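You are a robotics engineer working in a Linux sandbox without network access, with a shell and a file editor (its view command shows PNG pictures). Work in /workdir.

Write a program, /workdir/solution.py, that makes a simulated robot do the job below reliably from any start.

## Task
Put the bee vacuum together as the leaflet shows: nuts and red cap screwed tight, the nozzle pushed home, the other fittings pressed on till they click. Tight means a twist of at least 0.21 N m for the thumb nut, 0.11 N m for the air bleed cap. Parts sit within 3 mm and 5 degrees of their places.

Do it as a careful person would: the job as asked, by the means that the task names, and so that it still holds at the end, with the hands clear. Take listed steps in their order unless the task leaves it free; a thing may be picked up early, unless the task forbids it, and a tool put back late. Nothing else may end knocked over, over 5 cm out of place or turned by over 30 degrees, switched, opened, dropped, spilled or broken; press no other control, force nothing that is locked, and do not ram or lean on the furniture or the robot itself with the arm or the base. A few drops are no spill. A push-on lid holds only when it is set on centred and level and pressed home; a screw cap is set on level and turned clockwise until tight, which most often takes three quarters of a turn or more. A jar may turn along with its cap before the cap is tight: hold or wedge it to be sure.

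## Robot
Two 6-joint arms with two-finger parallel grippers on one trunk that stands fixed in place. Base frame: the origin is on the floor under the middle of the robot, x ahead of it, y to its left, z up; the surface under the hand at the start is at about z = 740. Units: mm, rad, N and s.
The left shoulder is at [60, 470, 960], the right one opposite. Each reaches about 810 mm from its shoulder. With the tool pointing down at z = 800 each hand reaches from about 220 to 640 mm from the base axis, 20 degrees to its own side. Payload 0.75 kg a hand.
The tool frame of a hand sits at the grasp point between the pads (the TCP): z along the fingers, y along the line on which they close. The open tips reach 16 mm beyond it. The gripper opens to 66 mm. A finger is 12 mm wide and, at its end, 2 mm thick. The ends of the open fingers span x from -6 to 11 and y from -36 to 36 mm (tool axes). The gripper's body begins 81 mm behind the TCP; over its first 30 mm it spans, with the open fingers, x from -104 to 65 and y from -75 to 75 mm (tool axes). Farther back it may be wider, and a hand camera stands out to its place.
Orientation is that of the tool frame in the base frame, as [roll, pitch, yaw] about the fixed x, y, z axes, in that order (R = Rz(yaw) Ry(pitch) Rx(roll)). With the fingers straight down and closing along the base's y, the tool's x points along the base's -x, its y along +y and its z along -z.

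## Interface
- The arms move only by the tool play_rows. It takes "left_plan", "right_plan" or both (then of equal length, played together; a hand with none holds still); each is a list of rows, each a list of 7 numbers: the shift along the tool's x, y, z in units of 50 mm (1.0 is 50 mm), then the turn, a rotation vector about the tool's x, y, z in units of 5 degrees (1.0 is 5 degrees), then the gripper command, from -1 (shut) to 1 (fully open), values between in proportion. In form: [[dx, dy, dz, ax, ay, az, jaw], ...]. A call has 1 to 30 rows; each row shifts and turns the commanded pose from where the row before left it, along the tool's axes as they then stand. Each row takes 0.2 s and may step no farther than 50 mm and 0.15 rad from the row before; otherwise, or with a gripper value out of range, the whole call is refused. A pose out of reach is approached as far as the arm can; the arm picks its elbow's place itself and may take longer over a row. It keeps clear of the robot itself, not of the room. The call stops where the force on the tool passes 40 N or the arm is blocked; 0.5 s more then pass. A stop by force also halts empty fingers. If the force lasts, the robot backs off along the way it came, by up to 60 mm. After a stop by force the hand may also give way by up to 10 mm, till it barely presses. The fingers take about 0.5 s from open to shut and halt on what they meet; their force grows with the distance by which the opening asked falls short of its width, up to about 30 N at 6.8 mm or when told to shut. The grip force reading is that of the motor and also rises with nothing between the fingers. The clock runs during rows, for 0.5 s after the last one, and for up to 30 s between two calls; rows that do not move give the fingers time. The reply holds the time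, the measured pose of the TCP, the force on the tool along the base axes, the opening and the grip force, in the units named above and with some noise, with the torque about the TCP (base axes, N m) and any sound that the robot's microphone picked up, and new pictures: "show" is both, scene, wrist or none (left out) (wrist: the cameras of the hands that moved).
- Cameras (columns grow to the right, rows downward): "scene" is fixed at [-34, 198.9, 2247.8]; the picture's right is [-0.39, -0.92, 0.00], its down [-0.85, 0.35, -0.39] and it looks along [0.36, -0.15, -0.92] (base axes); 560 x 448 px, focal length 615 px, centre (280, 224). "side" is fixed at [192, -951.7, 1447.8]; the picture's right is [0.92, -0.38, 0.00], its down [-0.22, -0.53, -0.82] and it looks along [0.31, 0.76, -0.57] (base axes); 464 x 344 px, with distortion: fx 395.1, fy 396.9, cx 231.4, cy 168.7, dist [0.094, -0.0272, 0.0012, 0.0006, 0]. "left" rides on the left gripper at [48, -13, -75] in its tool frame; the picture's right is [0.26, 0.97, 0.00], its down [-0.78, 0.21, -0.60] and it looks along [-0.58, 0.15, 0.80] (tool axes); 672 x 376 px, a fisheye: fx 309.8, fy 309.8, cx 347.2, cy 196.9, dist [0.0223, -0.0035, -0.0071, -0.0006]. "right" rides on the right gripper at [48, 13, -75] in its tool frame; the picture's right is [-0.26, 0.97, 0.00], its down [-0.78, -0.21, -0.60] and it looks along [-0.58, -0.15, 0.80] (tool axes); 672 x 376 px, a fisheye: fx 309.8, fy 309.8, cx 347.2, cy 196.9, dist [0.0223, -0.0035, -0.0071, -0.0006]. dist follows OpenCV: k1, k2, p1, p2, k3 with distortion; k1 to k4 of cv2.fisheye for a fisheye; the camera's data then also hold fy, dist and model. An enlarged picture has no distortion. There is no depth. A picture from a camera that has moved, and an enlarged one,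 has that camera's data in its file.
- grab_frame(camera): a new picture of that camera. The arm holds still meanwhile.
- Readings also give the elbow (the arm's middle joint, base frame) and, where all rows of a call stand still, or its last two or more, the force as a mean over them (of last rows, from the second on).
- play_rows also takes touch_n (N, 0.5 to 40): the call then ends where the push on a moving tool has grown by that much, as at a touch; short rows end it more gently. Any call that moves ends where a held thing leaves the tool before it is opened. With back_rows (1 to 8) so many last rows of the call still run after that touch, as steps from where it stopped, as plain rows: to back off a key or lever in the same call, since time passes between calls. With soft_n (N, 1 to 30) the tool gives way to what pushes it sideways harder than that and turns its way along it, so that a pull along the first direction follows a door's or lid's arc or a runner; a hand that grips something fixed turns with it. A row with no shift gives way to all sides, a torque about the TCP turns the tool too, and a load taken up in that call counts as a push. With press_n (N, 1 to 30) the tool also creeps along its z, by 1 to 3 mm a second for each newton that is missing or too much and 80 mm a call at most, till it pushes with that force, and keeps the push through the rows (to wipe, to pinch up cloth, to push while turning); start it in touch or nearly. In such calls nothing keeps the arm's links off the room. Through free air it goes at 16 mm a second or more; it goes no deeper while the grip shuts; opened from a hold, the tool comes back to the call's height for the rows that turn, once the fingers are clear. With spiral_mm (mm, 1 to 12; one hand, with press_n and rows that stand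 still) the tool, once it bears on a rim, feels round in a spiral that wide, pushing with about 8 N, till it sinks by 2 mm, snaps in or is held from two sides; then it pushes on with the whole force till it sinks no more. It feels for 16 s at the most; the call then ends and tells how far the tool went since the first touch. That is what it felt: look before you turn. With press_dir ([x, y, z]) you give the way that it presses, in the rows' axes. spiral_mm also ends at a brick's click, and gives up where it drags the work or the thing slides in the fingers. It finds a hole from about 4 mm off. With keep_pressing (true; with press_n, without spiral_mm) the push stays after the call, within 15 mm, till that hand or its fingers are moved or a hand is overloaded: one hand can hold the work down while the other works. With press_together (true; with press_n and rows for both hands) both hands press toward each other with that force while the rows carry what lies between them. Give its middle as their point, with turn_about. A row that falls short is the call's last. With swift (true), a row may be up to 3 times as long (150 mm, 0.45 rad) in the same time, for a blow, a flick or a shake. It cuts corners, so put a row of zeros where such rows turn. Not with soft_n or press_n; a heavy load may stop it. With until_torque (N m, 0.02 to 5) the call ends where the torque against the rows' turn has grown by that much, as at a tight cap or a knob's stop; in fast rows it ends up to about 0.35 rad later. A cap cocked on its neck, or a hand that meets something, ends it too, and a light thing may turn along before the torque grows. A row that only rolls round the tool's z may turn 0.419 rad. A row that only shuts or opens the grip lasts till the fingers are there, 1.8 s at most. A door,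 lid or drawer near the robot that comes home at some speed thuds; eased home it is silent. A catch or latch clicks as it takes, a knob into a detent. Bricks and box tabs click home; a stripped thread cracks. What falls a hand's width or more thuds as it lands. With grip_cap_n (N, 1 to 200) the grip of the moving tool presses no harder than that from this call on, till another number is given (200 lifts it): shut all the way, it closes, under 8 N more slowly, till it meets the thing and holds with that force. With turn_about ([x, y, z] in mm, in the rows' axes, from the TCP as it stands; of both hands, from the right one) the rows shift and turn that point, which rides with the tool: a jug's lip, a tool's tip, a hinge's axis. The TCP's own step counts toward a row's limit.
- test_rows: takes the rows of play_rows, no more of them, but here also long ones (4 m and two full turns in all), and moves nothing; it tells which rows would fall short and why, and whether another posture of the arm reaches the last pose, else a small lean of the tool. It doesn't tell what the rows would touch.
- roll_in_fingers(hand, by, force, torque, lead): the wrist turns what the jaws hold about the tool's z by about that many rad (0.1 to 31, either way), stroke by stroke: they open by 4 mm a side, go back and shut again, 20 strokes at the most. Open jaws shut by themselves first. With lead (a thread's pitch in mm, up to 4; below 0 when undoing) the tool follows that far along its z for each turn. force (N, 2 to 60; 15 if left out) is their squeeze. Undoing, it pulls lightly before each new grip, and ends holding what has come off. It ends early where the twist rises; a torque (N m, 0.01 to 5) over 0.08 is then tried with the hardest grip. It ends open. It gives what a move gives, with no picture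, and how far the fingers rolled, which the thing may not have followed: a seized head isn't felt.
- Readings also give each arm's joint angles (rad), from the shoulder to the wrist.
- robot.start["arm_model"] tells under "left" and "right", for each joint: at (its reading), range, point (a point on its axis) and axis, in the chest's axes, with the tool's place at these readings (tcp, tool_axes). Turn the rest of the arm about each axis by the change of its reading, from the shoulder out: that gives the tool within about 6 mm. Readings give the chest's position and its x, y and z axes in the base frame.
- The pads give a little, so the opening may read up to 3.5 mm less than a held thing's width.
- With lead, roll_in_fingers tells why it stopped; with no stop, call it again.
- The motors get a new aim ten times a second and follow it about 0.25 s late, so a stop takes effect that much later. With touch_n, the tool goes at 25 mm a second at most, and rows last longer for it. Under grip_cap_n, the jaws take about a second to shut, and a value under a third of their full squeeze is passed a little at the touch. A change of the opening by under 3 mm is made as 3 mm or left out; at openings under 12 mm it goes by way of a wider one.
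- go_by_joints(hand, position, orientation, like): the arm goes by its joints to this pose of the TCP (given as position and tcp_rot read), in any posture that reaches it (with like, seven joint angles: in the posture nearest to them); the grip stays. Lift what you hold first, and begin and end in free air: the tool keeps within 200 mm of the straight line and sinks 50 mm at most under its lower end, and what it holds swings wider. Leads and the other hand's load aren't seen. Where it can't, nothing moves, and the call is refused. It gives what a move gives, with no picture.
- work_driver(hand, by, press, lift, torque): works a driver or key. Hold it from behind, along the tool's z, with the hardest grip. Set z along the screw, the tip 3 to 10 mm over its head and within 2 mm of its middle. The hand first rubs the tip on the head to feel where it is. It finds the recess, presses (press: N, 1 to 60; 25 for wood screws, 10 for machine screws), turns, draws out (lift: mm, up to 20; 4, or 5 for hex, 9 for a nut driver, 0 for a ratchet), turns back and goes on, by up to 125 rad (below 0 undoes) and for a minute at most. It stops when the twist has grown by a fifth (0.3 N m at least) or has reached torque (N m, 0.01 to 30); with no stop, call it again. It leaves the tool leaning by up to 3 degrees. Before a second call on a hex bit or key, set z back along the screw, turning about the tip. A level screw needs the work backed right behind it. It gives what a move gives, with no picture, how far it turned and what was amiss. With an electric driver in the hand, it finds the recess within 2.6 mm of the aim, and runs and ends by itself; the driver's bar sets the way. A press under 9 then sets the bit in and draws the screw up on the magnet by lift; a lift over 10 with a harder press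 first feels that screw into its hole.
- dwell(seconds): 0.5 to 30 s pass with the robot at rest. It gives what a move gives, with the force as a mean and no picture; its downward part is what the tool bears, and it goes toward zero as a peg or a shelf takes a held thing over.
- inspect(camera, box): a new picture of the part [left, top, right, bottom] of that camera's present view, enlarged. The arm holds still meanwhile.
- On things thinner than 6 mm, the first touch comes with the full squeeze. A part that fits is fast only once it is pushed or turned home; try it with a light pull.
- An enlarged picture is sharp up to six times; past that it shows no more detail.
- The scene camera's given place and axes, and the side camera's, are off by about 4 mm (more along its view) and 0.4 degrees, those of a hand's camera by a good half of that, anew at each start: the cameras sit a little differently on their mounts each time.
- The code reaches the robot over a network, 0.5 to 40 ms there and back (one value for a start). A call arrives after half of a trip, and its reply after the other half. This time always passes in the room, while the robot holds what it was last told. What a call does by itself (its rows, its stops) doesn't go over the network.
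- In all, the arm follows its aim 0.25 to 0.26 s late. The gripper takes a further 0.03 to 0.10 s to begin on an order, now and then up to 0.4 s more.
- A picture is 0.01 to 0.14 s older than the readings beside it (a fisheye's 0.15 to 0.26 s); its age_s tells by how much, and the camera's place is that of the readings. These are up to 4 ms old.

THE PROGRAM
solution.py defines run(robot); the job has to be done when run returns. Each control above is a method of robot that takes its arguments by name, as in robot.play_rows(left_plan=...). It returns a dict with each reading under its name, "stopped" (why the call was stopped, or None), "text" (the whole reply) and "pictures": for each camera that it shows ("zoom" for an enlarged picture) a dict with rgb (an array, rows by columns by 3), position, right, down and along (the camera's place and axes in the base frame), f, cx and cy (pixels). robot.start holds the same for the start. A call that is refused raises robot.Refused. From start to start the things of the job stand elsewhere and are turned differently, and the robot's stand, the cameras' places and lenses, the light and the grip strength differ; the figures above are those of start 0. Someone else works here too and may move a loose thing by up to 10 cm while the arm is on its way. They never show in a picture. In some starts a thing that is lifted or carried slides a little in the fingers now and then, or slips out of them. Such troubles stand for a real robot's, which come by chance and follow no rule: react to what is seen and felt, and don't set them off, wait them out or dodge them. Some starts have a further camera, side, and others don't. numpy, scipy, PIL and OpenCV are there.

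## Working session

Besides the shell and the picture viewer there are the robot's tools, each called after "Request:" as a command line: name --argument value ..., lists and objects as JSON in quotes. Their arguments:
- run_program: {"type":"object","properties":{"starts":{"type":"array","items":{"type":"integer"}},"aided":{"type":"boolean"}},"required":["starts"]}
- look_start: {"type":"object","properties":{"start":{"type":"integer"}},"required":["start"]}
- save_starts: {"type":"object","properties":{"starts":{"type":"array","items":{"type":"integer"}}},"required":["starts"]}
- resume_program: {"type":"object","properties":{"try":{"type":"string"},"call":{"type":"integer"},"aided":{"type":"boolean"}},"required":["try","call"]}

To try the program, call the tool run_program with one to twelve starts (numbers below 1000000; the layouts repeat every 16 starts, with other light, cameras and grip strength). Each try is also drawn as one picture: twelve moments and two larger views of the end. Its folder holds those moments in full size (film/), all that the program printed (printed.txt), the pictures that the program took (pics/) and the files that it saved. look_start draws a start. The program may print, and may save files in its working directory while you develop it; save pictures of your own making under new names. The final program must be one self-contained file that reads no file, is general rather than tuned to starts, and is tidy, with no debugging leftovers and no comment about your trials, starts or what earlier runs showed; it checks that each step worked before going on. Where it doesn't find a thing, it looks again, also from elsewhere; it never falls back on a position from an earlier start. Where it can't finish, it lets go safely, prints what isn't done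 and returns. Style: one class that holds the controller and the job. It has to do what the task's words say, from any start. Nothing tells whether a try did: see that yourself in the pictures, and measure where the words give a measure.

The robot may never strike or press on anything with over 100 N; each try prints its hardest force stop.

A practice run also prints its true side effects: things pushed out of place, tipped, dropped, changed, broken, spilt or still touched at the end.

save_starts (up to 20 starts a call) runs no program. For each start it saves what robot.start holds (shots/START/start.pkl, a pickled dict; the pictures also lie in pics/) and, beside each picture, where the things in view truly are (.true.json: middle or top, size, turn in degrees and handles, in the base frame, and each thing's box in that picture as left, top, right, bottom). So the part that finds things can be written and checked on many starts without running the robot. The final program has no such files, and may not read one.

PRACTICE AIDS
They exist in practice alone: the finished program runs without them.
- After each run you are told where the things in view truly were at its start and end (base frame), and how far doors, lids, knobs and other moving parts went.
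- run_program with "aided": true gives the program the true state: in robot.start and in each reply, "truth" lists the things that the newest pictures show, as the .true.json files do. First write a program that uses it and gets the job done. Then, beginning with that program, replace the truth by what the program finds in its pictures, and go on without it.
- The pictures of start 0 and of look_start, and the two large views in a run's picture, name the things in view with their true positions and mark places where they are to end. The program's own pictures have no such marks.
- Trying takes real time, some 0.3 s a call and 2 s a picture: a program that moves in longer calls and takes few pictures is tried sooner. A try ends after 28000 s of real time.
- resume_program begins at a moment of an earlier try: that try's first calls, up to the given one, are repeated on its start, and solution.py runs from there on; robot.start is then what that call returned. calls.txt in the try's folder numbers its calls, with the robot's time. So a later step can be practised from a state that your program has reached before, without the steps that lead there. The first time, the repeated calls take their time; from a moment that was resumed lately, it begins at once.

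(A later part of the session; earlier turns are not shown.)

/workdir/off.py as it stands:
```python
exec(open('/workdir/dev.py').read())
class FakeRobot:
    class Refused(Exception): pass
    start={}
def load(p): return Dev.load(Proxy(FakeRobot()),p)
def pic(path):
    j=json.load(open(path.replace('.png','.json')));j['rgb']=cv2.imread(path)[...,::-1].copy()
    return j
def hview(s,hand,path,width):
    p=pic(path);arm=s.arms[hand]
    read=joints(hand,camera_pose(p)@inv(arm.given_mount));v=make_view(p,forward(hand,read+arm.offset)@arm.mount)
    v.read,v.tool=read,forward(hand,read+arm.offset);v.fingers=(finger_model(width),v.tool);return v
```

```bash
cd /workdir; cat src/g_handling.py src/h_screwing.py
```

```text
    # ------------------------------------------------------------ planning grasps

    def merit(self, hand, T, opening, obstacles, lift, way=(0, 0, 1)):
        """How well the hand works at pose T and up to lift from it along a way; under 0 it can't."""
        poses, room = (T, pose(None, lift * np.array(way)) @ T, T @ at(z=-45)), 25.0
        for P in poses:
            room = min(room, hand_room(hand, P, opening, obstacles))
            if room < 4:
                return room
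        return 4 + (room - 3) * np.exp(-0.5 * max(strain(hand, P) for P in poses))

    def plan(self, thing, place, tilts, hands=HANDS, lift=20):
        """The hand, grasp and poses by which the thing best gets to a place, or None. Without tilts any grasp will do."""
        kind, obstacles, plans = thing.kind, self.obstacles(thing), []
        for hand in hands:
            loose = [(grasp, 0) for grasp in TUBE_GRASPS] if kind == 'elbow' else grasps(hand, kind, ANY_TILT)
            for grasp, tilt in grasps(hand, kind, tilts) if tilts else loose:
                take, start = max(((self.merit(hand, T @ grasp, opening_for(kind, grasp), obstacles, 25), T)
                                   for T in alike(kind, thing.T)), key=lambda option: option[0])
                if take < LEAST_MERIT:
                    continue
                put, end = max(((self.merit(hand, T @ grasp, width_for(kind, grasp) + 3, obstacles, lift, T[:3, 2]), T)
                                for T in alike(kind, place)), key=lambda option: option[0])
                if put >= LEAST_MERIT:
                    plans.append(Record(hand=hand, grasp=grasp, start=start, end=end, tilt=tilt,
                                        merit=np.log((take - 4) * (put - 4)) - 0.03 * tilt))
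        return max(plans, key=lambda plan: plan.merit, default=None)

    # ------------------------------------------------------------ taking and placing

    def expect(self, hand, thing, within, yaw=None):
        thing.lost = not self.look_at(hand, thing, within, yaw)
        if thing.lost:
            raise RuntimeError(f'the {thing.kind} is not where it was seen')

    def approach(self, hand, thing, grasp, opening):
        """Brings the open fingers round a thing, looking twice on the way."""
        clear = free_of(SHAPES[thing.kind], grasp, opening)
        self.take_turn(hand)
        self.arms[hand].opening = opening
        self.travel(hand, thing.T @ grasp @ at(z=-clear - 45))
        self.expect(hand, thing, 25)
        if self.merit(hand, thing.T @ grasp, opening, self.obstacles(thing), 20) < 1:
            raise RuntimeError(f'the {thing.kind} cannot be taken as planned')
        self.glide(hand, thing.T @ grasp @ at(z=-clear))
        self.expect(hand, thing, 6)
        self.settle(hand, thing.T @ grasp @ at(z=-clear), 1.5, 2.5)
        self.glide(hand, thing.T @ grasp, 12)
        if self.settle(hand, thing.T @ grasp, 0.9, 0.9) > 3:
            raise RuntimeError(f'the fingers do not get round the {thing.kind}')

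    def lay_hold(self, hand, thing, grasp):
        arm, width = self.arms[hand], width_for(thing.kind, grasp)
        self.approach(hand, thing, grasp, opening_for(thing.kind, grasp))
        self.grip(hand, 0)
        if not width - 6 < self.width(hand) < width + 3:
            raise RuntimeError(f'the fingers shut to {self.width(hand)} mm on the {thing.kind}')
        arm.held, arm.grasp, arm.source = thing, inv(thing.T) @ self.tool(hand), thing.T
        arm.grasp = pose(None, (grasp[:3, 3] - arm.grasp[:3, 3]) @ grasp[:3, 1] * grasp[:3, 1]) @ arm.grasp

    def take(self, hand, thing, grasp):
        self.lay_hold(hand, thing, grasp)
        self.glide(hand, raised(self.goal(hand), 25), 10)
        self.check_hold(hand)

    def check_hold(self, hand, view=None):
        """Sees how the held thing sits in the fingers."""
        arm = self.arms[hand]
        thing, shape = arm.held, SHAPES[arm.held.kind]
        thing.T = self.tool(hand) @ inv(arm.grasp)
        view = view or self.look(hand, self.points_of(thing), 6)
        T = view.tool @ inv(arm.grasp)
        doubt = (2, 2, 2, 0.05, 0.05, 0.05)
        found = best_fit(view, shape, T, doubt, [view.fingers])
        if found.share < 0.85:
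            pinch = view.tool @ PINCH
            slides = [pinch @ step((x, 0, z, 0, swing, 0)) @ inv(pinch) @ T for x in span(6, 1) for z in span(6, 1)
                      for swing in span(14, 2) * DEG]
            slid = best_fit(view, shape, search(view, shape, T, np.array(slides), [view.fingers])[0], doubt, [view.fingers])
            found = slid if slid.share > found.share + 0.05 else found
        if found.share < GOOD_SHARE:
            raise RuntimeError(f'the {thing.kind} is not seen in the fingers')
        arm.grasp, thing.T = inv(found.T) @ view.tool, found.T

    def let_go(self, hand, rise=40):
        """Opens the fingers as far as there is room for, and draws them back."""
        arm = self.arms[hand]
        thing, T, width = arm.held, self.tool(hand), self.width(hand)
        obstacles = self.obstacles()
        arm.held = None
        self.grip(hand, next((min(66, width + more) for more in (18, 14, 10, 7)
                              if hand_room(hand, T, width + more, obstacles) > 6), min(66, width + 5)))
        self.glide(hand, self.goal(hand) @ at(z=-rise), 14)

    def line_up(self, hand, base, seat, before):
        """Holds the part so far before its seat, by what the hand's camera sees of it and of the base.

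        Returns the part's pose at the seat."""
        arm = self.arms[hand]
        seen = PARTS[arm.held.kind].wide or base.kind == 'board'  # these were sighted beforehand
        for _ in range(3):
            self.check_hold(hand)
            seen |= self.look_at(hand, base, 5)
            if not seen:
                raise RuntimeError(f'the {base.kind} is not where it was seen')
            place = base.seen @ inv(base.seat) @ seat
            T = place @ at(z=before) @ arm.grasp
            far = norm(self.tool(hand)[:3, 3] - T[:3, 3])
            if far > 2:
                self.glide(hand, T, 8)
            if far < 12:
                break
        self.settle(hand, T, 0.5, 1.5, inv(arm.grasp)[:3, 3], place[:3, :3])
        return place

    def carry_to(self, hand, base, seat, lift, hover=0.0):
        """Brings the held part to lift before a seat, provided that the hand has room there as it holds the part."""
        arm, place = self.arms[hand], base.T @ inv(base.seat) @ seat
        self.travel(hand, place @ at(z=lift) @ arm.grasp)
        self.check_hold(hand)
        if hand_room(hand, place @ at(z=hover) @ arm.grasp, self.width(hand), self.obstacles()) < -2:
            raise RuntimeError(f'the {arm.held.kind} has slid too far in the fingers')

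    def insert(self, hand, base, seat, entry, force):
        """Brings the held part into a seat, feeling round where it lands on the rim. Returns how far it stays short."""
        arm = self.arms[hand]
        for aside in FEELING_ROUND:
            place = self.line_up(hand, base, seat @ at(*aside), entry + 3)
            short = self.press(hand, place @ arm.grasp, force, -place[:3, 2], entry)
            if short < entry - 2.5:
                return short
            self.glide(hand, place @ at(z=entry + 8) @ arm.grasp, 8)
        raise RuntimeError(f'the {arm.held.kind} does not enter its seat')

    def measure(self, hand, thing, base):
        """Sees a part that has been put on, together with its base. Returns its pose on the can, or None."""
        self.look_at(hand, base, 5)
        found = self.find_in(self.look(hand, self.points_of(thing), 8), thing, 5, 0 if PARTS[thing.kind].round else 0.1,
                             (5, 5, 5, 0.1, 0.1, 0.1))
        if found.share < GOOD_SHARE:
            return None
        thing.T = found.T
        return base.seat @ inv(base.seen) @ found.T

    def sight(self, hand, base, T):
        """Looks at a base with the empty hand from where it will bring a part that hides it."""
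        self.take_turn(hand)
        self.arms[hand].opening = 66
        self.travel(hand, T)
        self.expect(hand, base, 20)

    def deck(self):
        """The part by which the can is seen and moved."""
        plate = self.thing('plate')
        return plate if plate.built else self.thing('can')

    # ------------------------------------------------------------ shifting parts on the table

    def lane(self, width, room):
        """The part of the table over which the can slides to its site, with so much room round that."""
        circles = [circle(radius, 0, T)[1][0] for radius, T in ((width, self.thing('can').T), (room, SITE))]
        return hull_of(np.vstack(circles))

    def set_down(self, hand, end):
        """Stands the held thing at this pose on the table, or the elbow on the peg."""
        arm = self.arms[hand]
        thing = arm.held
        if thing.kind == 'elbow' and lean_of(end) < 0.2:
            board = self.thing('board')
            seat = PEG @ at(yaw=yaw_of(inv(board.T) @ end))
            self.carry_to(hand, board, seat, 38)
            self.insert(hand, board, seat, 16, 3)
            end = end @ LEAN_ON_PEG if not lean_of(end) else end
        else:
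            self.travel(hand, raised(end @ arm.grasp, 20))
            with suppress(RuntimeError):
                self.check_hold(hand)
            self.press(hand, end @ arm.grasp, 2)
        self.let_go(hand, 50)
        thing.T = pose(end[:3, :3], (*thing.T[:2, 3], end[2, 3]))

    def free_spots(self, thing, taker):
        """Poses at which the thing can stand while a hand takes it anew, the likeliest first."""
        if thing.kind == 'elbow':
            return [upright(self.thing('board').T @ PEG @ at(yaw=turn * DEG)) for turn in range(0, 360, 20)]
        if thing.kind == 'nozzle':
            return [self.thing('board').T @ CRADLE]
        radius = disc_of(SHAPES[thing.kind], ORIGIN)[2]
        low, high = self.table + ((radius + 15,), (-radius - 15,))
        spots = np.mgrid[low[0]:min(high[0], 680):20, low[1]:high[1]:20].reshape(2, -1).T
        taken = [hull_of(self.points_of(other)) for other in self.things if other is not thing and not other.built]
        room = np.min([outside(hull, spots) for hull in taken + [self.lane(110, 145)]], axis=0) - radius
        spots, room = spots[room > 12], room[room > 12]
        away = {hand: np.linalg.norm(spots - shoulder(hand)[:2], axis=1) for hand in HANDS}
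        giver = min(HANDS, key=lambda hand: norm(thing.T[:3, 3] - shoulder(hand)))
        cost = (np.maximum(away[taker] - 520, 0) + 0.6 * np.maximum(away[giver] - 560, 0) - np.minimum(room, 70)
                + 0.05 * np.linalg.norm(spots - thing.T[:2, 3], axis=1))
        chosen = []
        for spot in spots[np.argsort(cost)]:
            if len(chosen) < 5 and all(norm(spot - other) > 50 for other in chosen):
                chosen.append(spot)
        turns = (0, 45, 90, 135) if thing.kind == 'battery' else (0,)
        return [at(x, y, TABLE, yaw_of(thing.T) + turn * DEG) for x, y in chosen for turn in turns]

    def staging(self, thing, place):
        """A plan that brings the thing to a spot from which it can be put in its place."""
        spec, options = PARTS[thing.kind], []
        for taker in HANDS:
            for spot in self.free_spots(thing, taker):
                thing.T, was = spot @ (LEAN_ON_PEG if thing.kind == 'elbow' else ORIGIN), thing.T
                second = self.plan(thing, place, spec.tilts, [taker], spec.lift)
                thing.T = was
                first = second and self.plan(thing, spot, None, lift=38 if thing.kind == 'elbow' else 20)
                if first:
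                    options.append((first.merit + second.merit, first))
        return max(options, key=lambda option: option[0], default=(0, None))[1]

    def shift(self, thing, plan):
        if thing.kind == 'elbow':
            board = self.thing('board')
            self.sight(plan.hand, board, board.T @ pose(down(), (20, 0, 120)))
        thing.T = plan.start
        self.take(plan.hand, thing, plan.grasp)
        self.set_down(plan.hand, plan.end)

    def fetch(self, thing, seat):
        """Takes a thing so that it can be put in its seat, if need be by way of another spot.

        Returns the hand and the seat, turned as suits that hand."""
        spec, can = PARTS[thing.kind], self.thing('can')
        for _ in range(4):
            place = can.T @ seat @ at(z=spec.hover)
            plan = self.plan(thing, place, spec.tilts, HANDS, spec.lift)
            if plan:
                seat = inv(can.T) @ plan.end @ at(z=-spec.hover)
                if spec.wide:
                    self.sight(plan.hand, self.deck(), raised(plan.end @ plan.grasp, 70))
                thing.T = plan.start
                self.take(plan.hand, thing, plan.grasp)
                return plan.hand, seat
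            plan = self.staging(thing, place)
            if plan:
                self.shift(thing, plan)
            elif self.deck() is can and not self.at_site():
                self.bring_can()
            else:
                break
        raise RuntimeError(f'no hand can bring the {thing.kind} to its place')

    # ------------------------------------------------------------ moving the can

    def can_path(self, target):
        start = self.thing('can').T
        shift, turn = (target[:3, 3] - start[:3, 3]) * (1, 1, 0), wrap(yaw_of(target) - yaw_of(start))
        count = 2 + int(max(norm(shift), 100 * abs(turn)) / 15)
        return [pose(None, s * shift) @ start @ at(yaw=s * turn) for s in np.linspace(0, 1, count)]

    def at_site(self):
        way = gap(self.thing('can').T, SITE)
        return norm(way[:2]) < 9 and abs(way[5]) < 7 * DEG

    def bring_can(self):
        """Clears the way and slides the can to its site."""
        for thing in self.things:
            if thing.built or thing.kind in FIXTURES or self.at_site():
                continue
            in_lane = outside(self.lane(88, 115), self.points_of(thing)[::3]).min() < 0
            if in_lane or norm(thing.T[:2, 3] - SITE[:2, 3]) < 170:
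                seat = LUGS[0] @ PLATE_TOP if thing.kind == 'nut' else PARTS[thing.kind].seat
                plan = self.staging(thing, SITE @ seat @ at(z=PARTS[thing.kind].hover))
                if plan:
                    self.shift(thing, plan)
                elif in_lane:
                    raise RuntimeError(f'the {thing.kind} is in the way of the can')
        self.move_can()

    def move_can(self):
        """Slides the can over the table, in as many pulls as it takes."""
        can = self.thing('can')
        for _ in range(8):
            if self.at_site():
                return
            path, options = self.can_path(SITE), []
            obstacles = self.obstacles(*[thing for thing in self.things if thing.built])
            for hand in HANDS:
                for grasp in LUG_GRASPS:
                    merits, last = [], joints(hand, can.T @ grasp)
                    for T in path:
                        merit, q = self.merit(hand, T @ grasp, 46, obstacles, 40), joints(hand, T @ grasp)
                        if merit < 6 or abs(q - last).max() > 1:
                            break
                        merits.append(merit)
                        last = q
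                    if len(merits) > 1:
                        options.append((len(merits) + min(merits) / 30 - grasp[2, 2], len(merits), hand, grasp))
            if not options:
                break
            _, count, hand, grasp = max(options, key=lambda option: option[0])
            self.approach(hand, can, grasp, 46)
            self.grip(hand, 0)
            grasp, poses = inv(can.T) @ raised(self.goal(hand), 3), self.can_path(path[count - 1])
            self.haul(hand, [joints(hand, between(A, B, s) @ grasp) for A, B in zip(poses, poses[1:]) for s in (0.5, 1)])
            self.move_thing(can, upright(self.tool(hand) @ inv(grasp), can.T[2, 3]))
            self.let_go(hand, 90)
            self.expect(hand, can, 30, 0.4)
        raise RuntimeError('the can could not be brought to its place')

    # ------------------------------------------------------------ threads

    def twist(self, hand):
        """The torque with which the hand turns clockwise, seen from above."""
        return self.reading[hand + '_wrist_torque'][2]

    def wound_back(self, hand, T):
        """Tool pose T, rolled to where a stroke begins."""
        return T @ at(yaw=-STROKE / 2 - joints(hand, T)[5])

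    def start_thread(self, hand, seat):
        """Sets the held part on its thread and turns it till it withstands a light pull. Tells whether it met a stop."""
        arm, can, plate = self.arms[hand], self.thing('can'), self.thing('plate')
        thing = arm.held
        entry = PARTS[thing.kind].entry
        for _ in range(5):
            seat = inv(can.T) @ self.wound_back(hand, can.T @ seat @ arm.grasp) @ inv(arm.grasp)
            seat = upright(at(*seat[:3, 3]) @ pose(seat[:3, :3]))
            self.carry_to(hand, plate, seat, entry + 20)
            if norm(inv(arm.grasp)[:2, 3]) > 2.5 or arm.grasp[2, 2] > -np.cos(4 * DEG):
                raise RuntimeError(f'the {thing.kind} sits askew in the fingers')
            self.press(hand, self.line_up(hand, plate, seat, entry + 3) @ arm.grasp, 3, keep=True)
            stopped = self.roll(hand, STROKE, 0.2, until_torque=PARTS[thing.kind].tight)
            low = self.tool(hand)
            self.glide(hand, raised(low, 7), 3)
            self.check_hold(hand)
            self.look_at(hand, plate, 8, lean=0.05)
            place = inv(plate.seen @ inv(plate.seat) @ seat) @ thing.T
            self.trace(place)
            if place[2, 3] < entry + 2:
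                self.glide(hand, low, 3)
                arm.held = None
                self.build_in(thing, seat)
                self.grip(hand, PARTS[thing.kind].width + 16)
                return stopped
            self.glide(hand, raised(low, 25), 10)
            self.roll(hand, -STROKE)
        raise RuntimeError(f'the {thing.kind} does not take on its thread')

    def reach_over(self, thing):
        """Brings open fingers round a part that is on its thread. Returns the hand."""
        spec, obstacles = PARTS[thing.kind], self.obstacles(thing)

        def around_it(hand, height):
            return self.wound_back(hand, pose(down(), apply(thing.T, (0, 0, spec.pinch + height))) @ at(z=-10))

        hand = max(HANDS, key=lambda hand: hand_room(hand, around_it(hand, 26), spec.width + 18, obstacles))
        self.take_turn(hand)
        self.arms[hand].opening = spec.width + 18
        self.travel(hand, around_it(hand, 26))
        self.expect(hand, self.thing('plate'), 10)
        self.look_at(hand, thing, 8)
        self.glide(hand, around_it(hand, 3), 10)
        return hand

    def stroke(self, hand, thing):
        """Takes a new grip on a part that is on its thread and turns it on. Tells whether it met a stop."""
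        spec = PARTS[thing.kind]
        self.roll(hand, -STROKE / 2 - self.angles(hand)[5])
        if not self.look_at(hand, thing, 6):
            raise RuntimeError(f'the {thing.kind} is not seen on its thread')
        T = self.wound_back(hand, pose(down(), apply(thing.T, (0, 0, spec.pinch))) @ at(z=-10))
        self.follow(hand, [joints(hand, T)] * 2)
        self.settle(hand, T, 0.9, 1.5, (0, 0, 10))
        self.grip(hand, 0)
        if abs(self.width(hand) - spec.width + 1.5) > 3:
            raise RuntimeError(f'the fingers shut to {self.width(hand)} mm on the {thing.kind}')
        return self.roll(hand, STROKE, 0.25, until_torque=spec.tight)

    def tighten(self, hand, thing):
        """Turns a part on until the wrist feels well over the twist that counts as tight."""
        spec = PARTS[thing.kind]
        for _ in range(12):
            if self.stroke(hand, thing):
                while self.twist(hand) < 1.5 * spec.tight + WRIST_FRICTION and self.angles(hand)[5] < 2.85:
                    self.roll(hand, 0.1, 0.05)
                    self.trace(hand)
            twist = self.twist(hand)
            self.roll(hand, -min(max(twist, 0), 0.5))
            self.grip(hand, spec.width + 16)
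            if twist >= 1.5 * spec.tight + WRIST_FRICTION:
                return
        raise RuntimeError(f'the {thing.kind} does not get tight')
```

```bash
cd /workdir; cat src/i_job.py; cat plantest.py; cat dev.py
```

```text
    # ------------------------------------------------------------ surveying the table

    def scene_view(self):
        """The scene camera's picture, put together from enlarged parts, with both arms out of the way."""
        for hand in HANDS:
            self.park(hand)
        whole = self.call('grab_frame', camera='scene')['pictures']['scene']
        size = np.array(whole['rgb'].shape[1::-1])
        tile = size // 3 + 2
        corners = [(size - tile) * (column, row) // 2 for row in range(3) for column in range(3)]
        tiles = [self.call('inspect', camera='scene', box=np.r_[corner, corner + tile].tolist()) for corner in corners]
        picture = stitch(whole, [reply['pictures']['zoom'] for reply in tiles], 3)
        return make_view(picture, pose(None, self.scene_shift) @ camera_pose(picture))

    def hand_views(self):
        """Pictures of the table from high above it, taken by one hand after the other."""
        for hand in HANDS:
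            for x, y, heading in ((300, 640, 0), (300, 400, 0), (300, 150, 0), (400, 150, -1.3), (400, 330, 1.3)):
                self.arms[hand].opening = 66
                self.travel(hand, pose(down(heading * SIDE[hand], -0.1), (x, y * SIDE[hand], 1030)))
                yield self.hand_picture(hand, [150, 0, 545, 375])
            self.park(hand)

    def find_things(self, view):
        """Looks all over the table for the things that are sought: the large ones first, then among what they leave."""
        tones = tones_of(view, pixels_over(view, MID_TABLE if self.table is None else self.table, TABLE))
        if self.table is None:
            self.table = table_extent(view, tones)
        for by_colour in (True, False):
            for thing in [thing for thing in self.parts if thing.sought and (by_colour or thing.kind not in FIXTURES)]:
                others = [other for other in self.things if not other.sought and not other.lost]
                colour = coloured(tones, COLOURS[thing.kind]) if by_colour else unlike_wood(tones)
                colour = colour * pixels_beside(view, [other for other in others if not (other.built and thing.built)])
                found = spot(view, colour, thing.kind, [thing.seat] if thing.built else rests(thing.kind), self.table,
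                             [(SHAPES[other.kind], other.T) for other in others], 0.55 if by_colour else 0.7)
                if found:
                    self.move_thing(thing, found.T)
                    thing.sought = thing.lost = False

    def survey(self):
        """Finds the loose parts and the can anew; where one is lost, the hands look for it too."""
        for thing in self.parts:
            if thing.kind in FIXTURES:
                thing.sought = thing.T is None and thing.kind in COLOURS
            else:
                thing.sought = not thing.built or thing is self.deck()
        self.find_things(self.scene_view())
        for thing in self.parts:
            thing.sought &= thing.lost and thing.kind not in FIXTURES
        views = self.hand_views()
        while missing := [thing.kind for thing in self.parts if thing.sought]:
            view = next(views, None)
            if view is None:
                raise RuntimeError(f"the {' and the '.join(missing)} cannot be found")
            self.find_things(view)
        board = self.thing('board')
        if board.T is None:
            board.T = upright(self.thing('nozzle').T @ inv(CRADLE), TABLE)

    # ------------------------------------------------------------ the steps of the leaflet

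    def put_on(self, kind):
        """Sets a part in its seat and, if it is one that clicks, presses it home."""
        thing, spec = self.thing(kind), PARTS[kind]
        if not thing.built:
            hand, seat = self.fetch(thing, self.thing('cage').seat @ at(z=94) if kind == 'cage top' else spec.seat)
            base, clicks = self.deck(), self.clicks
            self.carry_to(hand, base, seat, spec.lift, spec.hover)
            if spec.lift > spec.entry + 30:
                place = self.line_up(hand, base, seat, spec.lift - 22)
                self.glide(hand, place @ at(z=spec.entry + 8) @ self.arms[hand].grasp, 12)
            self.insert(hand, base, seat, spec.entry, spec.force)
            thing.fast = self.clicks > clicks
            self.let_go(hand, 60)
            found = self.measure(hand, thing, base)
            off = None if found is None else gap(seat, found)
            if not thing.fast and (off is None or norm(off[:2]) > 3 or abs(off[2]) > (6 if spec.thumb else 2.5)
                                   or norm(off[3:5]) > (8 if spec.thumb else 4) * DEG):
                raise RuntimeError(f'the {kind} does not sit in its seat')
            if found is not None and kind in ('cage', 'elbow'):  # these have play
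                seat = seat @ (at(*off[:2]) if kind == 'cage' else at(yaw=off[5]))
            self.build_in(thing, seat)
        if spec.thumb and not thing.fast:
            self.thumb(thing)

    def thumb(self, thing):
        """Presses a part home with the fingertips."""
        spec, obstacles, tips = PARTS[thing.kind], self.obstacles(thing), at(3.5, 0, 16)
        point, opening = spec.thumb
        headings = (90, 270) if thing.kind == 'elbow' else range(0, 360, 30)
        options = [(hand, pose(down(heading * DEG, tilt * DEG), point) @ inv(tips), tilt)
                   for hand in HANDS for heading in headings for tilt in STEEP]
        hand, grasp, _ = max(options, key=lambda o: self.merit(o[0], thing.T @ o[1], opening, obstacles, 30) - 0.2 * o[2])
        self.take_turn(hand)
        self.arms[hand].opening = 66
        self.travel(hand, raised(thing.T @ grasp, 45))
        self.expect(hand, self.deck(), 10)
        self.look_at(hand, thing, 6)
        self.grip(hand, opening)
        for force in (spec.force, spec.force + 5):
            self.glide(hand, raised(thing.T @ grasp, 10), 10)
            self.settle(hand, raised(thing.T @ grasp, 10), 1.0, 2.0)
            clicks = self.clicks
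            self.press(hand, thing.T @ grasp, force)
            if self.clicks > clicks:
                break
        self.glide(hand, raised(thing.T @ grasp, 45), 14)
        self.grip(hand, 66)
        found = self.measure(hand, thing, self.deck())
        if self.clicks == clicks and (found is None or norm(found[:3, 3] - thing.seat[:3, 3]) > 2):
            raise RuntimeError(f'the {thing.kind} does not click home')
        thing.fast = True

    def start_nut(self, lug):
        """Runs a nut down its stud, but not yet tight, which would tip the plate."""
        seat = lug @ PLATE_TOP
        nuts = [thing for thing in self.things if thing.kind == 'nut']
        nut = next((nut for nut in nuts if nut.built and norm(nut.seat[:3, 3] - seat[:3, 3]) < 10), None)
        if nut:
            hand = self.reach_over(nut)
        else:
            nut = min((nut for nut in nuts if not nut.built), key=lambda nut: norm(nut.T[:3, 3] - shoulder('left')))
            hand, seat = self.fetch(nut, seat)
            self.start_thread(hand, seat)
            for _ in range(4):
                self.stroke(hand, nut)
                self.grip(hand, PARTS['nut'].width + 16)
        self.leave_thread(hand)

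    def screw_tight(self, thing):
        hand = self.reach_over(thing)
        self.tighten(hand, thing)
        self.leave_thread(hand)
        found = self.measure(hand, thing, self.thing('plate'))
        if found is not None and norm(found[:3, 3] - thing.seat[:3, 3]) > 3:
            raise RuntimeError(f'the {thing.kind} is tight before it is down')

    def leave_thread(self, hand):
        self.glide(hand, raised(self.tool(hand), 45))
        self.look_at(hand, self.thing('plate'), 12)

    def start_cap(self):
        cap = self.thing('cap')
        if not cap.built:
            hand, seat = self.fetch(cap, PARTS['cap'].seat)
            self.start_thread(hand, seat)
            self.leave_thread(hand)

    def slide(self, hand, place):
        """Slides the held nozzle along the tube, so gently that the elbow stays on. Returns how far it is short of home."""
        arm, way = self.arms[hand], -place[:3, 2]
        aside, push = np.zeros(3), 0.0
        depth = aim = (arm.held.T[:3, 3] - place[:3, 3]) @ way
        for _ in range(90):
            aim = max(aim, min(aim + 1, depth + 1.5))
            self.follow(hand, [joints(hand, pose(None, aside + aim * way) @ place @ arm.grasp)] * 2, push * way)
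            miss = place[:3, 3] - arm.held.T[:3, 3]
            before, depth = depth, -miss @ way
            across = miss + depth * way
            self.trace(hand, place @ arm.grasp, depth, push, -self.force(hand) @ way)
            stalled = depth - before < 0.4 and aim - depth > 1.2
            if self.popped or depth > 1.5 or (stalled and push > (1.5 if depth > -2 else 4)):
                break
            if not push:
                aside += 0.4 * across * (abs(across) > 0.4)
            push += 0.6 * stalled
        self.follow(hand, [joints(hand, pose(None, aside + depth * way) @ place @ arm.grasp)] * 3)
        return -depth

    def push_nozzle_on(self):
        nozzle, elbow, spec = self.thing('nozzle'), self.thing('elbow'), PARTS['nozzle']
        seat = elbow.seat @ NOZZLE_SEAT
        if not elbow.fast:
            self.thumb(elbow)
        self.popped = False
        if not nozzle.built:
            hand, _ = self.fetch(nozzle, seat)
            self.carry_to(hand, elbow, seat, spec.lift)
            for aside in FEELING_ROUND:
                place = self.line_up(hand, elbow, seat @ at(*aside), spec.entry + 3)
                if self.slide(hand, place) < spec.entry - 8:
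                    break
                self.glide(hand, place @ at(z=spec.entry + 10) @ self.arms[hand].grasp, 4)
                if self.popped:
                    elbow.fast = False
                    raise RuntimeError('the elbow has come loose')
            else:
                raise RuntimeError('the nozzle does not go on the tube')
        elif not nozzle.fast:
            plan = self.plan(nozzle, nozzle.T, spec.tilts)
            if not plan:
                raise RuntimeError('no hand reaches the nozzle')
            hand = plan.hand
            self.lay_hold(hand, nozzle, plan.grasp)
            self.look_at(hand, elbow, 5)
            self.slide(hand, elbow.seen @ NOZZLE_SEAT)
        else:
            return
        self.build_in(nozzle, inv(self.thing('can').T) @ nozzle.T)
        self.let_go(hand, 60)
        elbow.fast = not self.popped
        found = self.measure(hand, nozzle, elbow)
        if found is not None:
            nozzle.seat = found
        nozzle.fast = elbow.fast and gap(seat, nozzle.seat)[2] < 2
        if not nozzle.fast:
            raise RuntimeError('the nozzle is not home' if elbow.fast else 'the elbow has come loose')

    def steps(self):
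        nuts = [thing for thing in self.parts if thing.kind == 'nut']
        return [('finding the parts', self.survey), ('calibrating the arms', self.calibrate),
                *[(kind, partial(self.put_on, kind)) for kind in ('cage', 'cage top', 'ring')],
                ('placing the can', self.bring_can), ('plate', partial(self.put_on, 'plate')),
                *[(f'nut {k + 1}', partial(self.start_nut, lug)) for k, lug in enumerate(LUGS)],
                *[(f'tightening nut {k + 1}', partial(self.screw_tight, nut)) for k, nut in enumerate(nuts)],
                *[(f'checking nut {k + 1}', partial(self.screw_tight, nut)) for k, nut in enumerate(nuts)],
                ('cap', self.start_cap), ('tightening the cap', partial(self.screw_tight, self.thing('cap'))),
                *[(kind, partial(self.put_on, kind)) for kind in ('filter', 'motor', 'battery', 'muffler', 'elbow')],
                ('nozzle', self.push_nozzle_on)]

    # ------------------------------------------------------------ when something goes wrong

    def free_hand(self, hand):
        """Puts back what the hand holds, or opens it, and draws it away."""
        arm = self.arms[hand]
        thing = arm.held
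        if thing and not thing.built and self.width(hand) > width_for(thing.kind, arm.grasp) - 6:
            on_can = thing.T[2, 3] > TABLE + 60 and norm(thing.T[:2, 3] - self.thing('can').T[:2, 3]) < 130
            self.glide(hand, pose(None, 40 * (thing.T[:3, 2] if on_can else np.array([0, 0, 1]))) @ self.tool(hand), 10)
            self.set_down(hand, arm.source)
        elif thing or self.tool(hand)[2, 3] < 1000:
            if thing:
                thing.lost = not thing.built
            self.let_go(hand, 60)

    def clear_hands(self):
        for hand in HANDS:
            for _ in range(3):
                with suppress(RuntimeError, self.robot.Refused):
                    self.free_hand(hand)
                    break

    def attempt(self, step):
        """Does a step; after trouble it frees the hands, looks at the table anew and tries again."""
        for failures in range(TRIES):
            try:
                if failures:
                    self.clear_hands()
                    self.survey()
                return step()
            except (RuntimeError, self.robot.Refused) as trouble:
                if failures == TRIES - 1:
                    raise
                print(f'Trying again, since {trouble}.')

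    def assemble(self):
        left = self.steps()
        try:
            while left:
                self.attempt(left[0][1])
                left.pop(0)
        except (RuntimeError, self.robot.Refused) as trouble:
            print(f"Giving up, since {trouble}. Not done: {', '.join(name for name, _ in left)}.")
            self.clear_hands()
        else:
            print('The bee vacuum is put together.')
        for hand in HANDS:
            with suppress(RuntimeError, self.robot.Refused):
                self.park(hand)


def run(robot):
    BeeVacuumJob(robot).assemble()
"""offline: survey from saved tiles (or truth), then the planner with ideal moves"""
exec(open('/workdir/off.py').read())
FILES=sorted(glob.glob('/workdir/runs/*/surv.pkl'))
class Sim(BeeVacuumJob):
    def __init__(s,n):
        s.log=[];s.parts=[Record(kind=k,T=None,seat=ORIGIN,built=k=='can',fast=False,lost=True,sought=False) for k in(*COLOURS,'nut','nut','board')]
        s.table=None;s.arms={h:Record(held=None,grasp=None) for h in HANDS};s.scene_shift=np.zeros(3)
        f=[f for f in FILES if int(f.split('start')[1].split('/')[0])%16==n];cache=f'/tmp/sv{n}.pkl'
        if f and not os.path.exists(cache):
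            w,tiles,truth=pickle.load(open(f[0],'rb'));p=stitch(w,tiles,3);s.scene_view=lambda:make_view(p,camera_pose(p));s.survey();pickle.dump((s.parts,s.table),open(cache,'wb'))
        if f: s.parts,s.table=pickle.load(open(cache,'rb'));return
        t=json.load(open(glob.glob(f'/workdir/shots/{n}/pics/*scene.true.json')[0]));t=t if isinstance(t,list) else t.get('things',t)
        for x in t:
            if x['name'] in NAMES:
                th=next(th for th in s.parts if th.kind==NAMES[x['name']] and th.T is None);th.T=true_pose(x);th.lost=False
        nz=s.thing('nozzle').T;s.thing('board').T=upright(nz@inv(CRADLE),TABLE);c=apply(nz,(0,0,45));s.table=np.array([(c[0]-200,c[1]-200),(c[0]+500,c[1]+1040)])
        s.log.append('missing:%s'%[th.kind for th in s.parts if th.T is None])
    def sight(s,*a): pass
    def take(s,h,th,g): s.last=(h[0].upper(),round(np.arccos(-(th.T@g)[2,2])/DEG));s.arms[h].held=th;s.arms[h].grasp=g
    def set_down(s,h,end):
        th=s.arms[h].held;s.arms[h].held=None;s.log.append('[%s%d %s>%d,%d]'%(*s.last,th.kind,*end[:2,3]));th.T=end@(LEAN_ON_PEG if th.kind=='elbow' else ORIGIN)
    def approach(s,h,can,g,o): s.last=(h,g)
    def grip(s,*a): pass
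    def goal(s,h): return s.thing('can').T@s.last[1]
    def haul(s,h,path): s.q=path[-1];s.log.append('pull'+h[0])
    def tool(s,h): return forward(h,s.q)
    def let_go(s,*a): pass
    def expect(s,*a): pass
    def go(s):
        nuts=[t for t in s.parts if t.kind=='nut']
        for k in('cage','cage top','ring','can','plate',0,1,2,'cap','filter','motor','battery','muffler','elbow','nozzle'):
            if k=='can': s.bring_can();continue
            th=s.thing(k) if isinstance(k,str) else min((n for n in nuts if not n.built),key=lambda n:norm(n.T[:3,3]-shoulder('left')))
            if th.T is None: continue
            h,seat=s.fetch(th,PARTS[k].seat if isinstance(k,str) else LUGS[k]@PLATE_TOP);s.arms[h].held=None;s.build_in(th,seat);s.log.append('%s%s%d'%(th.kind[:2]+th.kind[-1],*s.last))
for n in [int(a) for a in sys.argv[1:]] or range(16):
    s=Sim(n);t0=time.time()
    try: s.go()
    except RuntimeError as e: s.log.append('FAIL '+str(e))
    print(n,'%.0fs'%(time.time()-t0),*s.log,flush=True)
"""development wrapper: logging, overlays, checkpoints"""
import glob,pickle,time,os,sys,traceback,json
SRC=''.join(open(f).read() for f in sorted(glob.glob('/workdir/src/*.py')))
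exec(compile(SRC,'/workdir/job.py','exec'))
np.set_printoptions(precision=2,suppress=True,linewidth=200)
NAMES={'vacuum can':'can','mesh catch cage':'cage','seal ring':'ring','vacuum top plate':'plate','fan filter':'filter','suction nozzle':'nozzle','catch cage top':'cage top','thumb nut':'nut','air bleed cap':'cap','fan motor':'motor','exhaust muffler':'muffler','battery pack':'battery','inlet elbow':'elbow'}
CENTRE={'can':(0,13.5,68),'plate':(0,13.5,13.2),'cage':(0,0,50),'cage top':(0,0,11),'ring':(0,0,4),'nut':(0,0,8),'cap':(0,0,8),'filter':(0,0,9),'motor':(0,0,37.5),'battery':(0,0,25),'muffler':(0,0,13),'nozzle':(0,0,45),'elbow':(0,-28.5,34.5)}
def true_pose(t):
    k=NAMES[t['name']];R=rot(z=t['yaw']*DEG)
    if k=='elbow': R=R@(rot(x=t['tilt']*DEG) if t['tilt']<50 else rot(y=t['tilt']*DEG))
    if k=='nozzle': R=rot(y=-np.pi/2)
    return pose(R,t['centre'])@pose(None,-np.array(CENTRE[k]))
class Proxy:
    def __init__(s,robot): s.r=robot;s.n=0;s.start=robot.start;s.Refused=robot.Refused;s.truth={};s.note(robot.start)
    def note(s,r):
        if r.get('truth'):
            seen={}
            for t in r['truth']:
                if t['name'] in NAMES: seen.setdefault(NAMES[t['name']],[]).append(t)
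            s.truth.update(seen);s.fresh=seen
    def __getattr__(s,name):
        f=getattr(s.r,name)
        def g(**k):
            r=f(**k);s.n+=1;s.note(r)
            extra=[l for l in r['text'].split('\n') if not l.startswith(('clock','left_','right_','chest','left joints','right joints','truth','picture','saved')) and l.strip()] if name not in('inspect','grab_frame') else []
            if extra: print(f'  [{s.n} {name}]',' | '.join(extra)[:400])
            return r
        return g
_best_fit=best_fit;FITS=[]
def best_fit(view,shape,T,doubt,blockers=()):
    r=_best_fit(view,shape,T,doubt,blockers);name=next((n for n,s in SHAPES.items() if s is shape),'other')
    if not hasattr(view,'id'): view.id=len(FITS);FITS.append(0);view.fits={}
    view.fits[name]=(shape,r,blockers);im=view.rgb.copy()
    for i,(n,(sh,rr,bl)) in enumerate(view.fits.items()):
        P,u,nn=visible_edges(view,sh,rr.T,bl)
        if len(u):
            ro=sh.rough*view.f/norm(apply(rr.T,P.mean(0))-view.camera[:3,3]);d,w=nearest_edges(view,u,nn,3+1.5*ro)
            for p,dd,ww in zip(u,d,w): cv2.circle(im,(int(p[0]*16),int(p[1]*16)),22,(0,255,0) if abs(dd)<1.3+1.3*ro and ww>0 else (255,0,255),-1,cv2.LINE_AA,4)
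        cv2.putText(im,'%s %.2f %d'%(n,rr.share,rr.count),(4,40+18*i),0,.6,(255,255,0),2)
    os.makedirs('ov',exist_ok=True);cv2.imwrite('ov/%03d.jpg'%view.id,im[...,::-1]);r.id=view.id
    if VERBOSE: print('    fit ov%03d %s %.2f n%d'%(view.id,name,r.share,r.count),r.T[:3,3].round(1),'lean %.1f'%(lean_of(r.T)/DEG))
    return r
VERBOSE=0;LOG=None
class Dev(BeeVacuumJob):
    base=0
    def truth_survey(s):
        rng=np.random.default_rng(0);sh=np.r_[rng.normal(0,6,2),0]
        s.robot.grab_frame(camera='scene')
        for k,ts in s.robot.truth.items():
            for t in ts:
                T=pose(None,sh+np.r_[rng.normal(0,2,2),0])@true_pose(t)
                if k not in('elbow','nozzle'): T=upright(T,TABLE)
                s.things.append(Record(kind=k,T=T,built=k=='can',seat=ORIGIN))
        s.mark_table()
    def mark_table(s):
        s.table=cv2.convexHull(np.vstack([s.points_of(t)[:,:2] for t in s.things]).astype(np.float32))
    def add_board(s):
        s.things.append(Record(kind='board',T=upright(s.thing('nozzle').T@inv(CRADLE),TABLE),built=False,seat=ORIGIN))
    def held_truth(s,h,tag=''):
        th=s.arms[h].held;s.robot.grab_frame(camera=h);t=s.robot.truth[th.kind][0];T=s.tool(h)@inv(s.arms[h].grasp)
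        print('   held',tag,'true',t['centre'],t['yaw'],t['tilt'],'mine',apply(T,CENTRE[th.kind]).round(1),'%.1f %.1f'%(yaw_of(T)/DEG,lean_of(T)/DEG))
    def compare(s,*kinds,fresh=False):
        if fresh: s.robot.grab_frame(camera='scene')
        for th in s.things:
            if (kinds and th.kind not in kinds) or th.kind not in s.robot.truth: continue
            c=apply(th.T,CENTRE[th.kind]);t=min(s.robot.truth[th.kind],key=lambda t:norm(c-t['centre']))
            print('   truth',th.kind,t['centre'],'yaw',t['yaw'],'tilt',t['tilt'],'mine-true',c-t['centre'],'' if PARTS[th.kind].round else 'dyaw %.1f'%(wrap(yaw_of(th.T)-t['yaw']*DEG)/DEG))
    def trace(s,*a):
        if isinstance(a[0],str) and len(a)==1: print('     q5 %.2f twist'%s.angles(a[0])[5],s.twist(a[0]));return
        if len(a)==1: print('   trace',a[0][:3,3],'lean %.1f'%(lean_of(a[0])/DEG));return
        h,T,depth,push,felt=a
        if VERBOSE: print('     press d %.1f push %.0f felt %.1f side'%(depth,push,felt),(s.tool(h)[:2,3]-T[:2,3]).round(1),s.force(h)[:2].round(0))
    def settle(s,h,T,*a,**k):
        n=s.robot.n;s.settling=T;r=super().settle(h,T,*a,**k);s.settling=None
        if VERBOSE: print('    settle',s.robot.n-n,'left %.2f'%r)
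        return r
    def plan(s,*a,**k):
        t=time.time();p=super().plan(*a,**k)
        VERBOSE>2 and print('  plan',a[0].kind,p and (p.hand,p.tilt,round(p.merit,1),p.end[:2,3]),'%.1fs'%(time.time()-t));return p
    def take(s,h,th,g):
        print(' take',th.kind,h,'at',th.T[:2,3],'tilt %.0f'%(np.arccos(-(th.T@g)[2,2])/DEG),'clock',s.reading['clock']);super().take(h,th,g)
        print('   width',s.width(h),'grasp off',gap(g,s.arms[h].grasp)*[1,1,1,1/DEG,1/DEG,1/DEG])
    def measure(s,h,th):
        r=super().measure(h,th);print('   measured',th.kind,None if r is None else (r[:3,3].round(2),'lean %.1f'%(lean_of(r)/DEG)));return r
    def rel(s,*kinds):
        s.robot.grab_frame(camera='scene');C=true_pose(s.robot.truth['can'][0])
        for k in kinds:
            for t in s.robot.truth[k]:
                r=inv(C)@true_pose({**t,'tilt':t['tilt'] if k=='elbow' else 0})
                if norm(r[:2,3])<200: print('   TRUE on can',k,r[:3,3].round(1),'tilt',t['tilt'],'yaw %.0f'%(yaw_of(r)/DEG))
    settling=None
    def follow(s,h,path,*a,**k):
        if s.settling is None or VERBOSE<2: return super().follow(h,path,*a,**k)
        q0=s.angles(h);g0=s.arms[h].goal.copy();l0=s.arms[h].lag.copy();want=joints(h,s.settling)-q0;super().follow(h,path,*a,**k)
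        print('      want',want/DEG,'cmd',(s.arms[h].goal-g0)/DEG,'got',(s.angles(h)-q0)/DEG,'miss',(s.settling[:3,3]-s.tool(h)[:3,3]).round(1),'lag',l0[:3].round(1))
    def play_rows(s,h,rows,**k):
        super().play_rows(h,rows,**k)
        if LOG is not None: LOG.append((h,joints(h,s.arms[h].aim),joints(h,s.read(h)),s.force(h),np.array(s.reading[h+'_wrist_torque'])))
    def haul(s,h,path):
        super().haul(h,path);print('   haul',h,'left',gap(s.tool(h),forward(h,path[-1]))*[1,1,1,1/DEG,1/DEG,1/DEG],'clock',s.reading['clock'])
    def observe(s,h,P,pitch=10,turns=range(-90,91,15),dists=(220,260,300,340)):
        o=OTHER[h];pts=np.r_[HAND_BODY,[p for b in(0,25,50) for p in finger_corners(66,b)]];O=apply(s.tool(o),pts);best=[]
        for dist in dists:
            for turn in turns:
                az=np.arctan2(*(P-shoulder(h))[1::-1])+turn*DEG;R=down(az,(90-36-pitch)*DEG);cam=s.arms[h].mount
                d=R@cam[:3,2];T=pose(R,P-dist*d-R@cam[:3,3]);gapo=np.linalg.norm(apply(T,pts)[:,None]-O,axis=2).min()
                if hand_room(h,T,66,s.obstacles())>15 and gapo>70: best.append((dist+abs(turn)/3,dist,turn,gapo,T))
        _,dist,turn,g,T=min(best,key=lambda b:b[0]);print('observe',dist,turn,g);s.arms[h].opening=66
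        s.travel(h,T@at(z=-60));s.glide(h,T)
    def shot(s,h,P,tag,r=25):
        v=s.look(h,P+r*np.r_[np.eye(3),-np.eye(3)],0);os.makedirs('ov',exist_ok=True);cv2.imwrite(f'ov/o_{tag}.jpg',v.rgb[...,::-1]);return v
    def snap(s,tag,P=None,r=130,cams=('side','scene')):
        P=s.thing('can').T[:3,3]+[0,0,130] if P is None else P
        for cam in cams:
            c=s.robot.start['pictures'].get(cam)
            if c is None: continue
            d=P-c['position'];z=d@c['along'];u=c['cx']+c['f']*(d@c['right'])/z;v=c['cy']+c['f']*(d@c['down'])/z;k=c['f']*r/z;H,W=c['rgb'].shape[:2]
            p=s.robot.inspect(camera=cam,box=[int(max(0,u-k)),int(max(0,v-k)),int(min(W,u+k)),int(min(H,v+k))])['pictures']['zoom'];os.makedirs('ov',exist_ok=True);cv2.imwrite(f'ov/s_{tag}_{cam}.jpg',p['rgb'][...,::-1])
    def save(s,tag):
        n=s.base+s.robot.n;print(f'== checkpoint {tag}: call {n}, clock {s.reading["clock"]}')
        d={k:v for k,v in s.__dict__.items() if k not in('robot','reading')};d['reading']={k:v for k,v in s.reading.items() if k not in('pictures','truth')}
        pickle.dump((d,n,{k:v for k,v in s.robot.start.items() if k in('pictures','arm_model')},s.robot.truth),open(f'ck_{tag}.pkl','wb'))
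    @classmethod
    def load(cls,robot,path):
        d,n,start,truth=pickle.load(open(path,'rb'));s=cls.__new__(cls);s.__dict__.update(d);s.base=n;s.robot=robot
        s.__dict__.setdefault('clicks',0);can=s.thing('can')
        for t in s.things:
            if not hasattr(t,'seat'):
                t.seat=PARTS[t.kind].seat
                if t.kind=='nut': t.seat=min(LUGS,key=lambda l:norm((can.T@l)[:2,3]-t.T[:2,3]))@t.seat
        robot.start={**robot.start,**start};robot.truth={**truth,**robot.truth};return s
```

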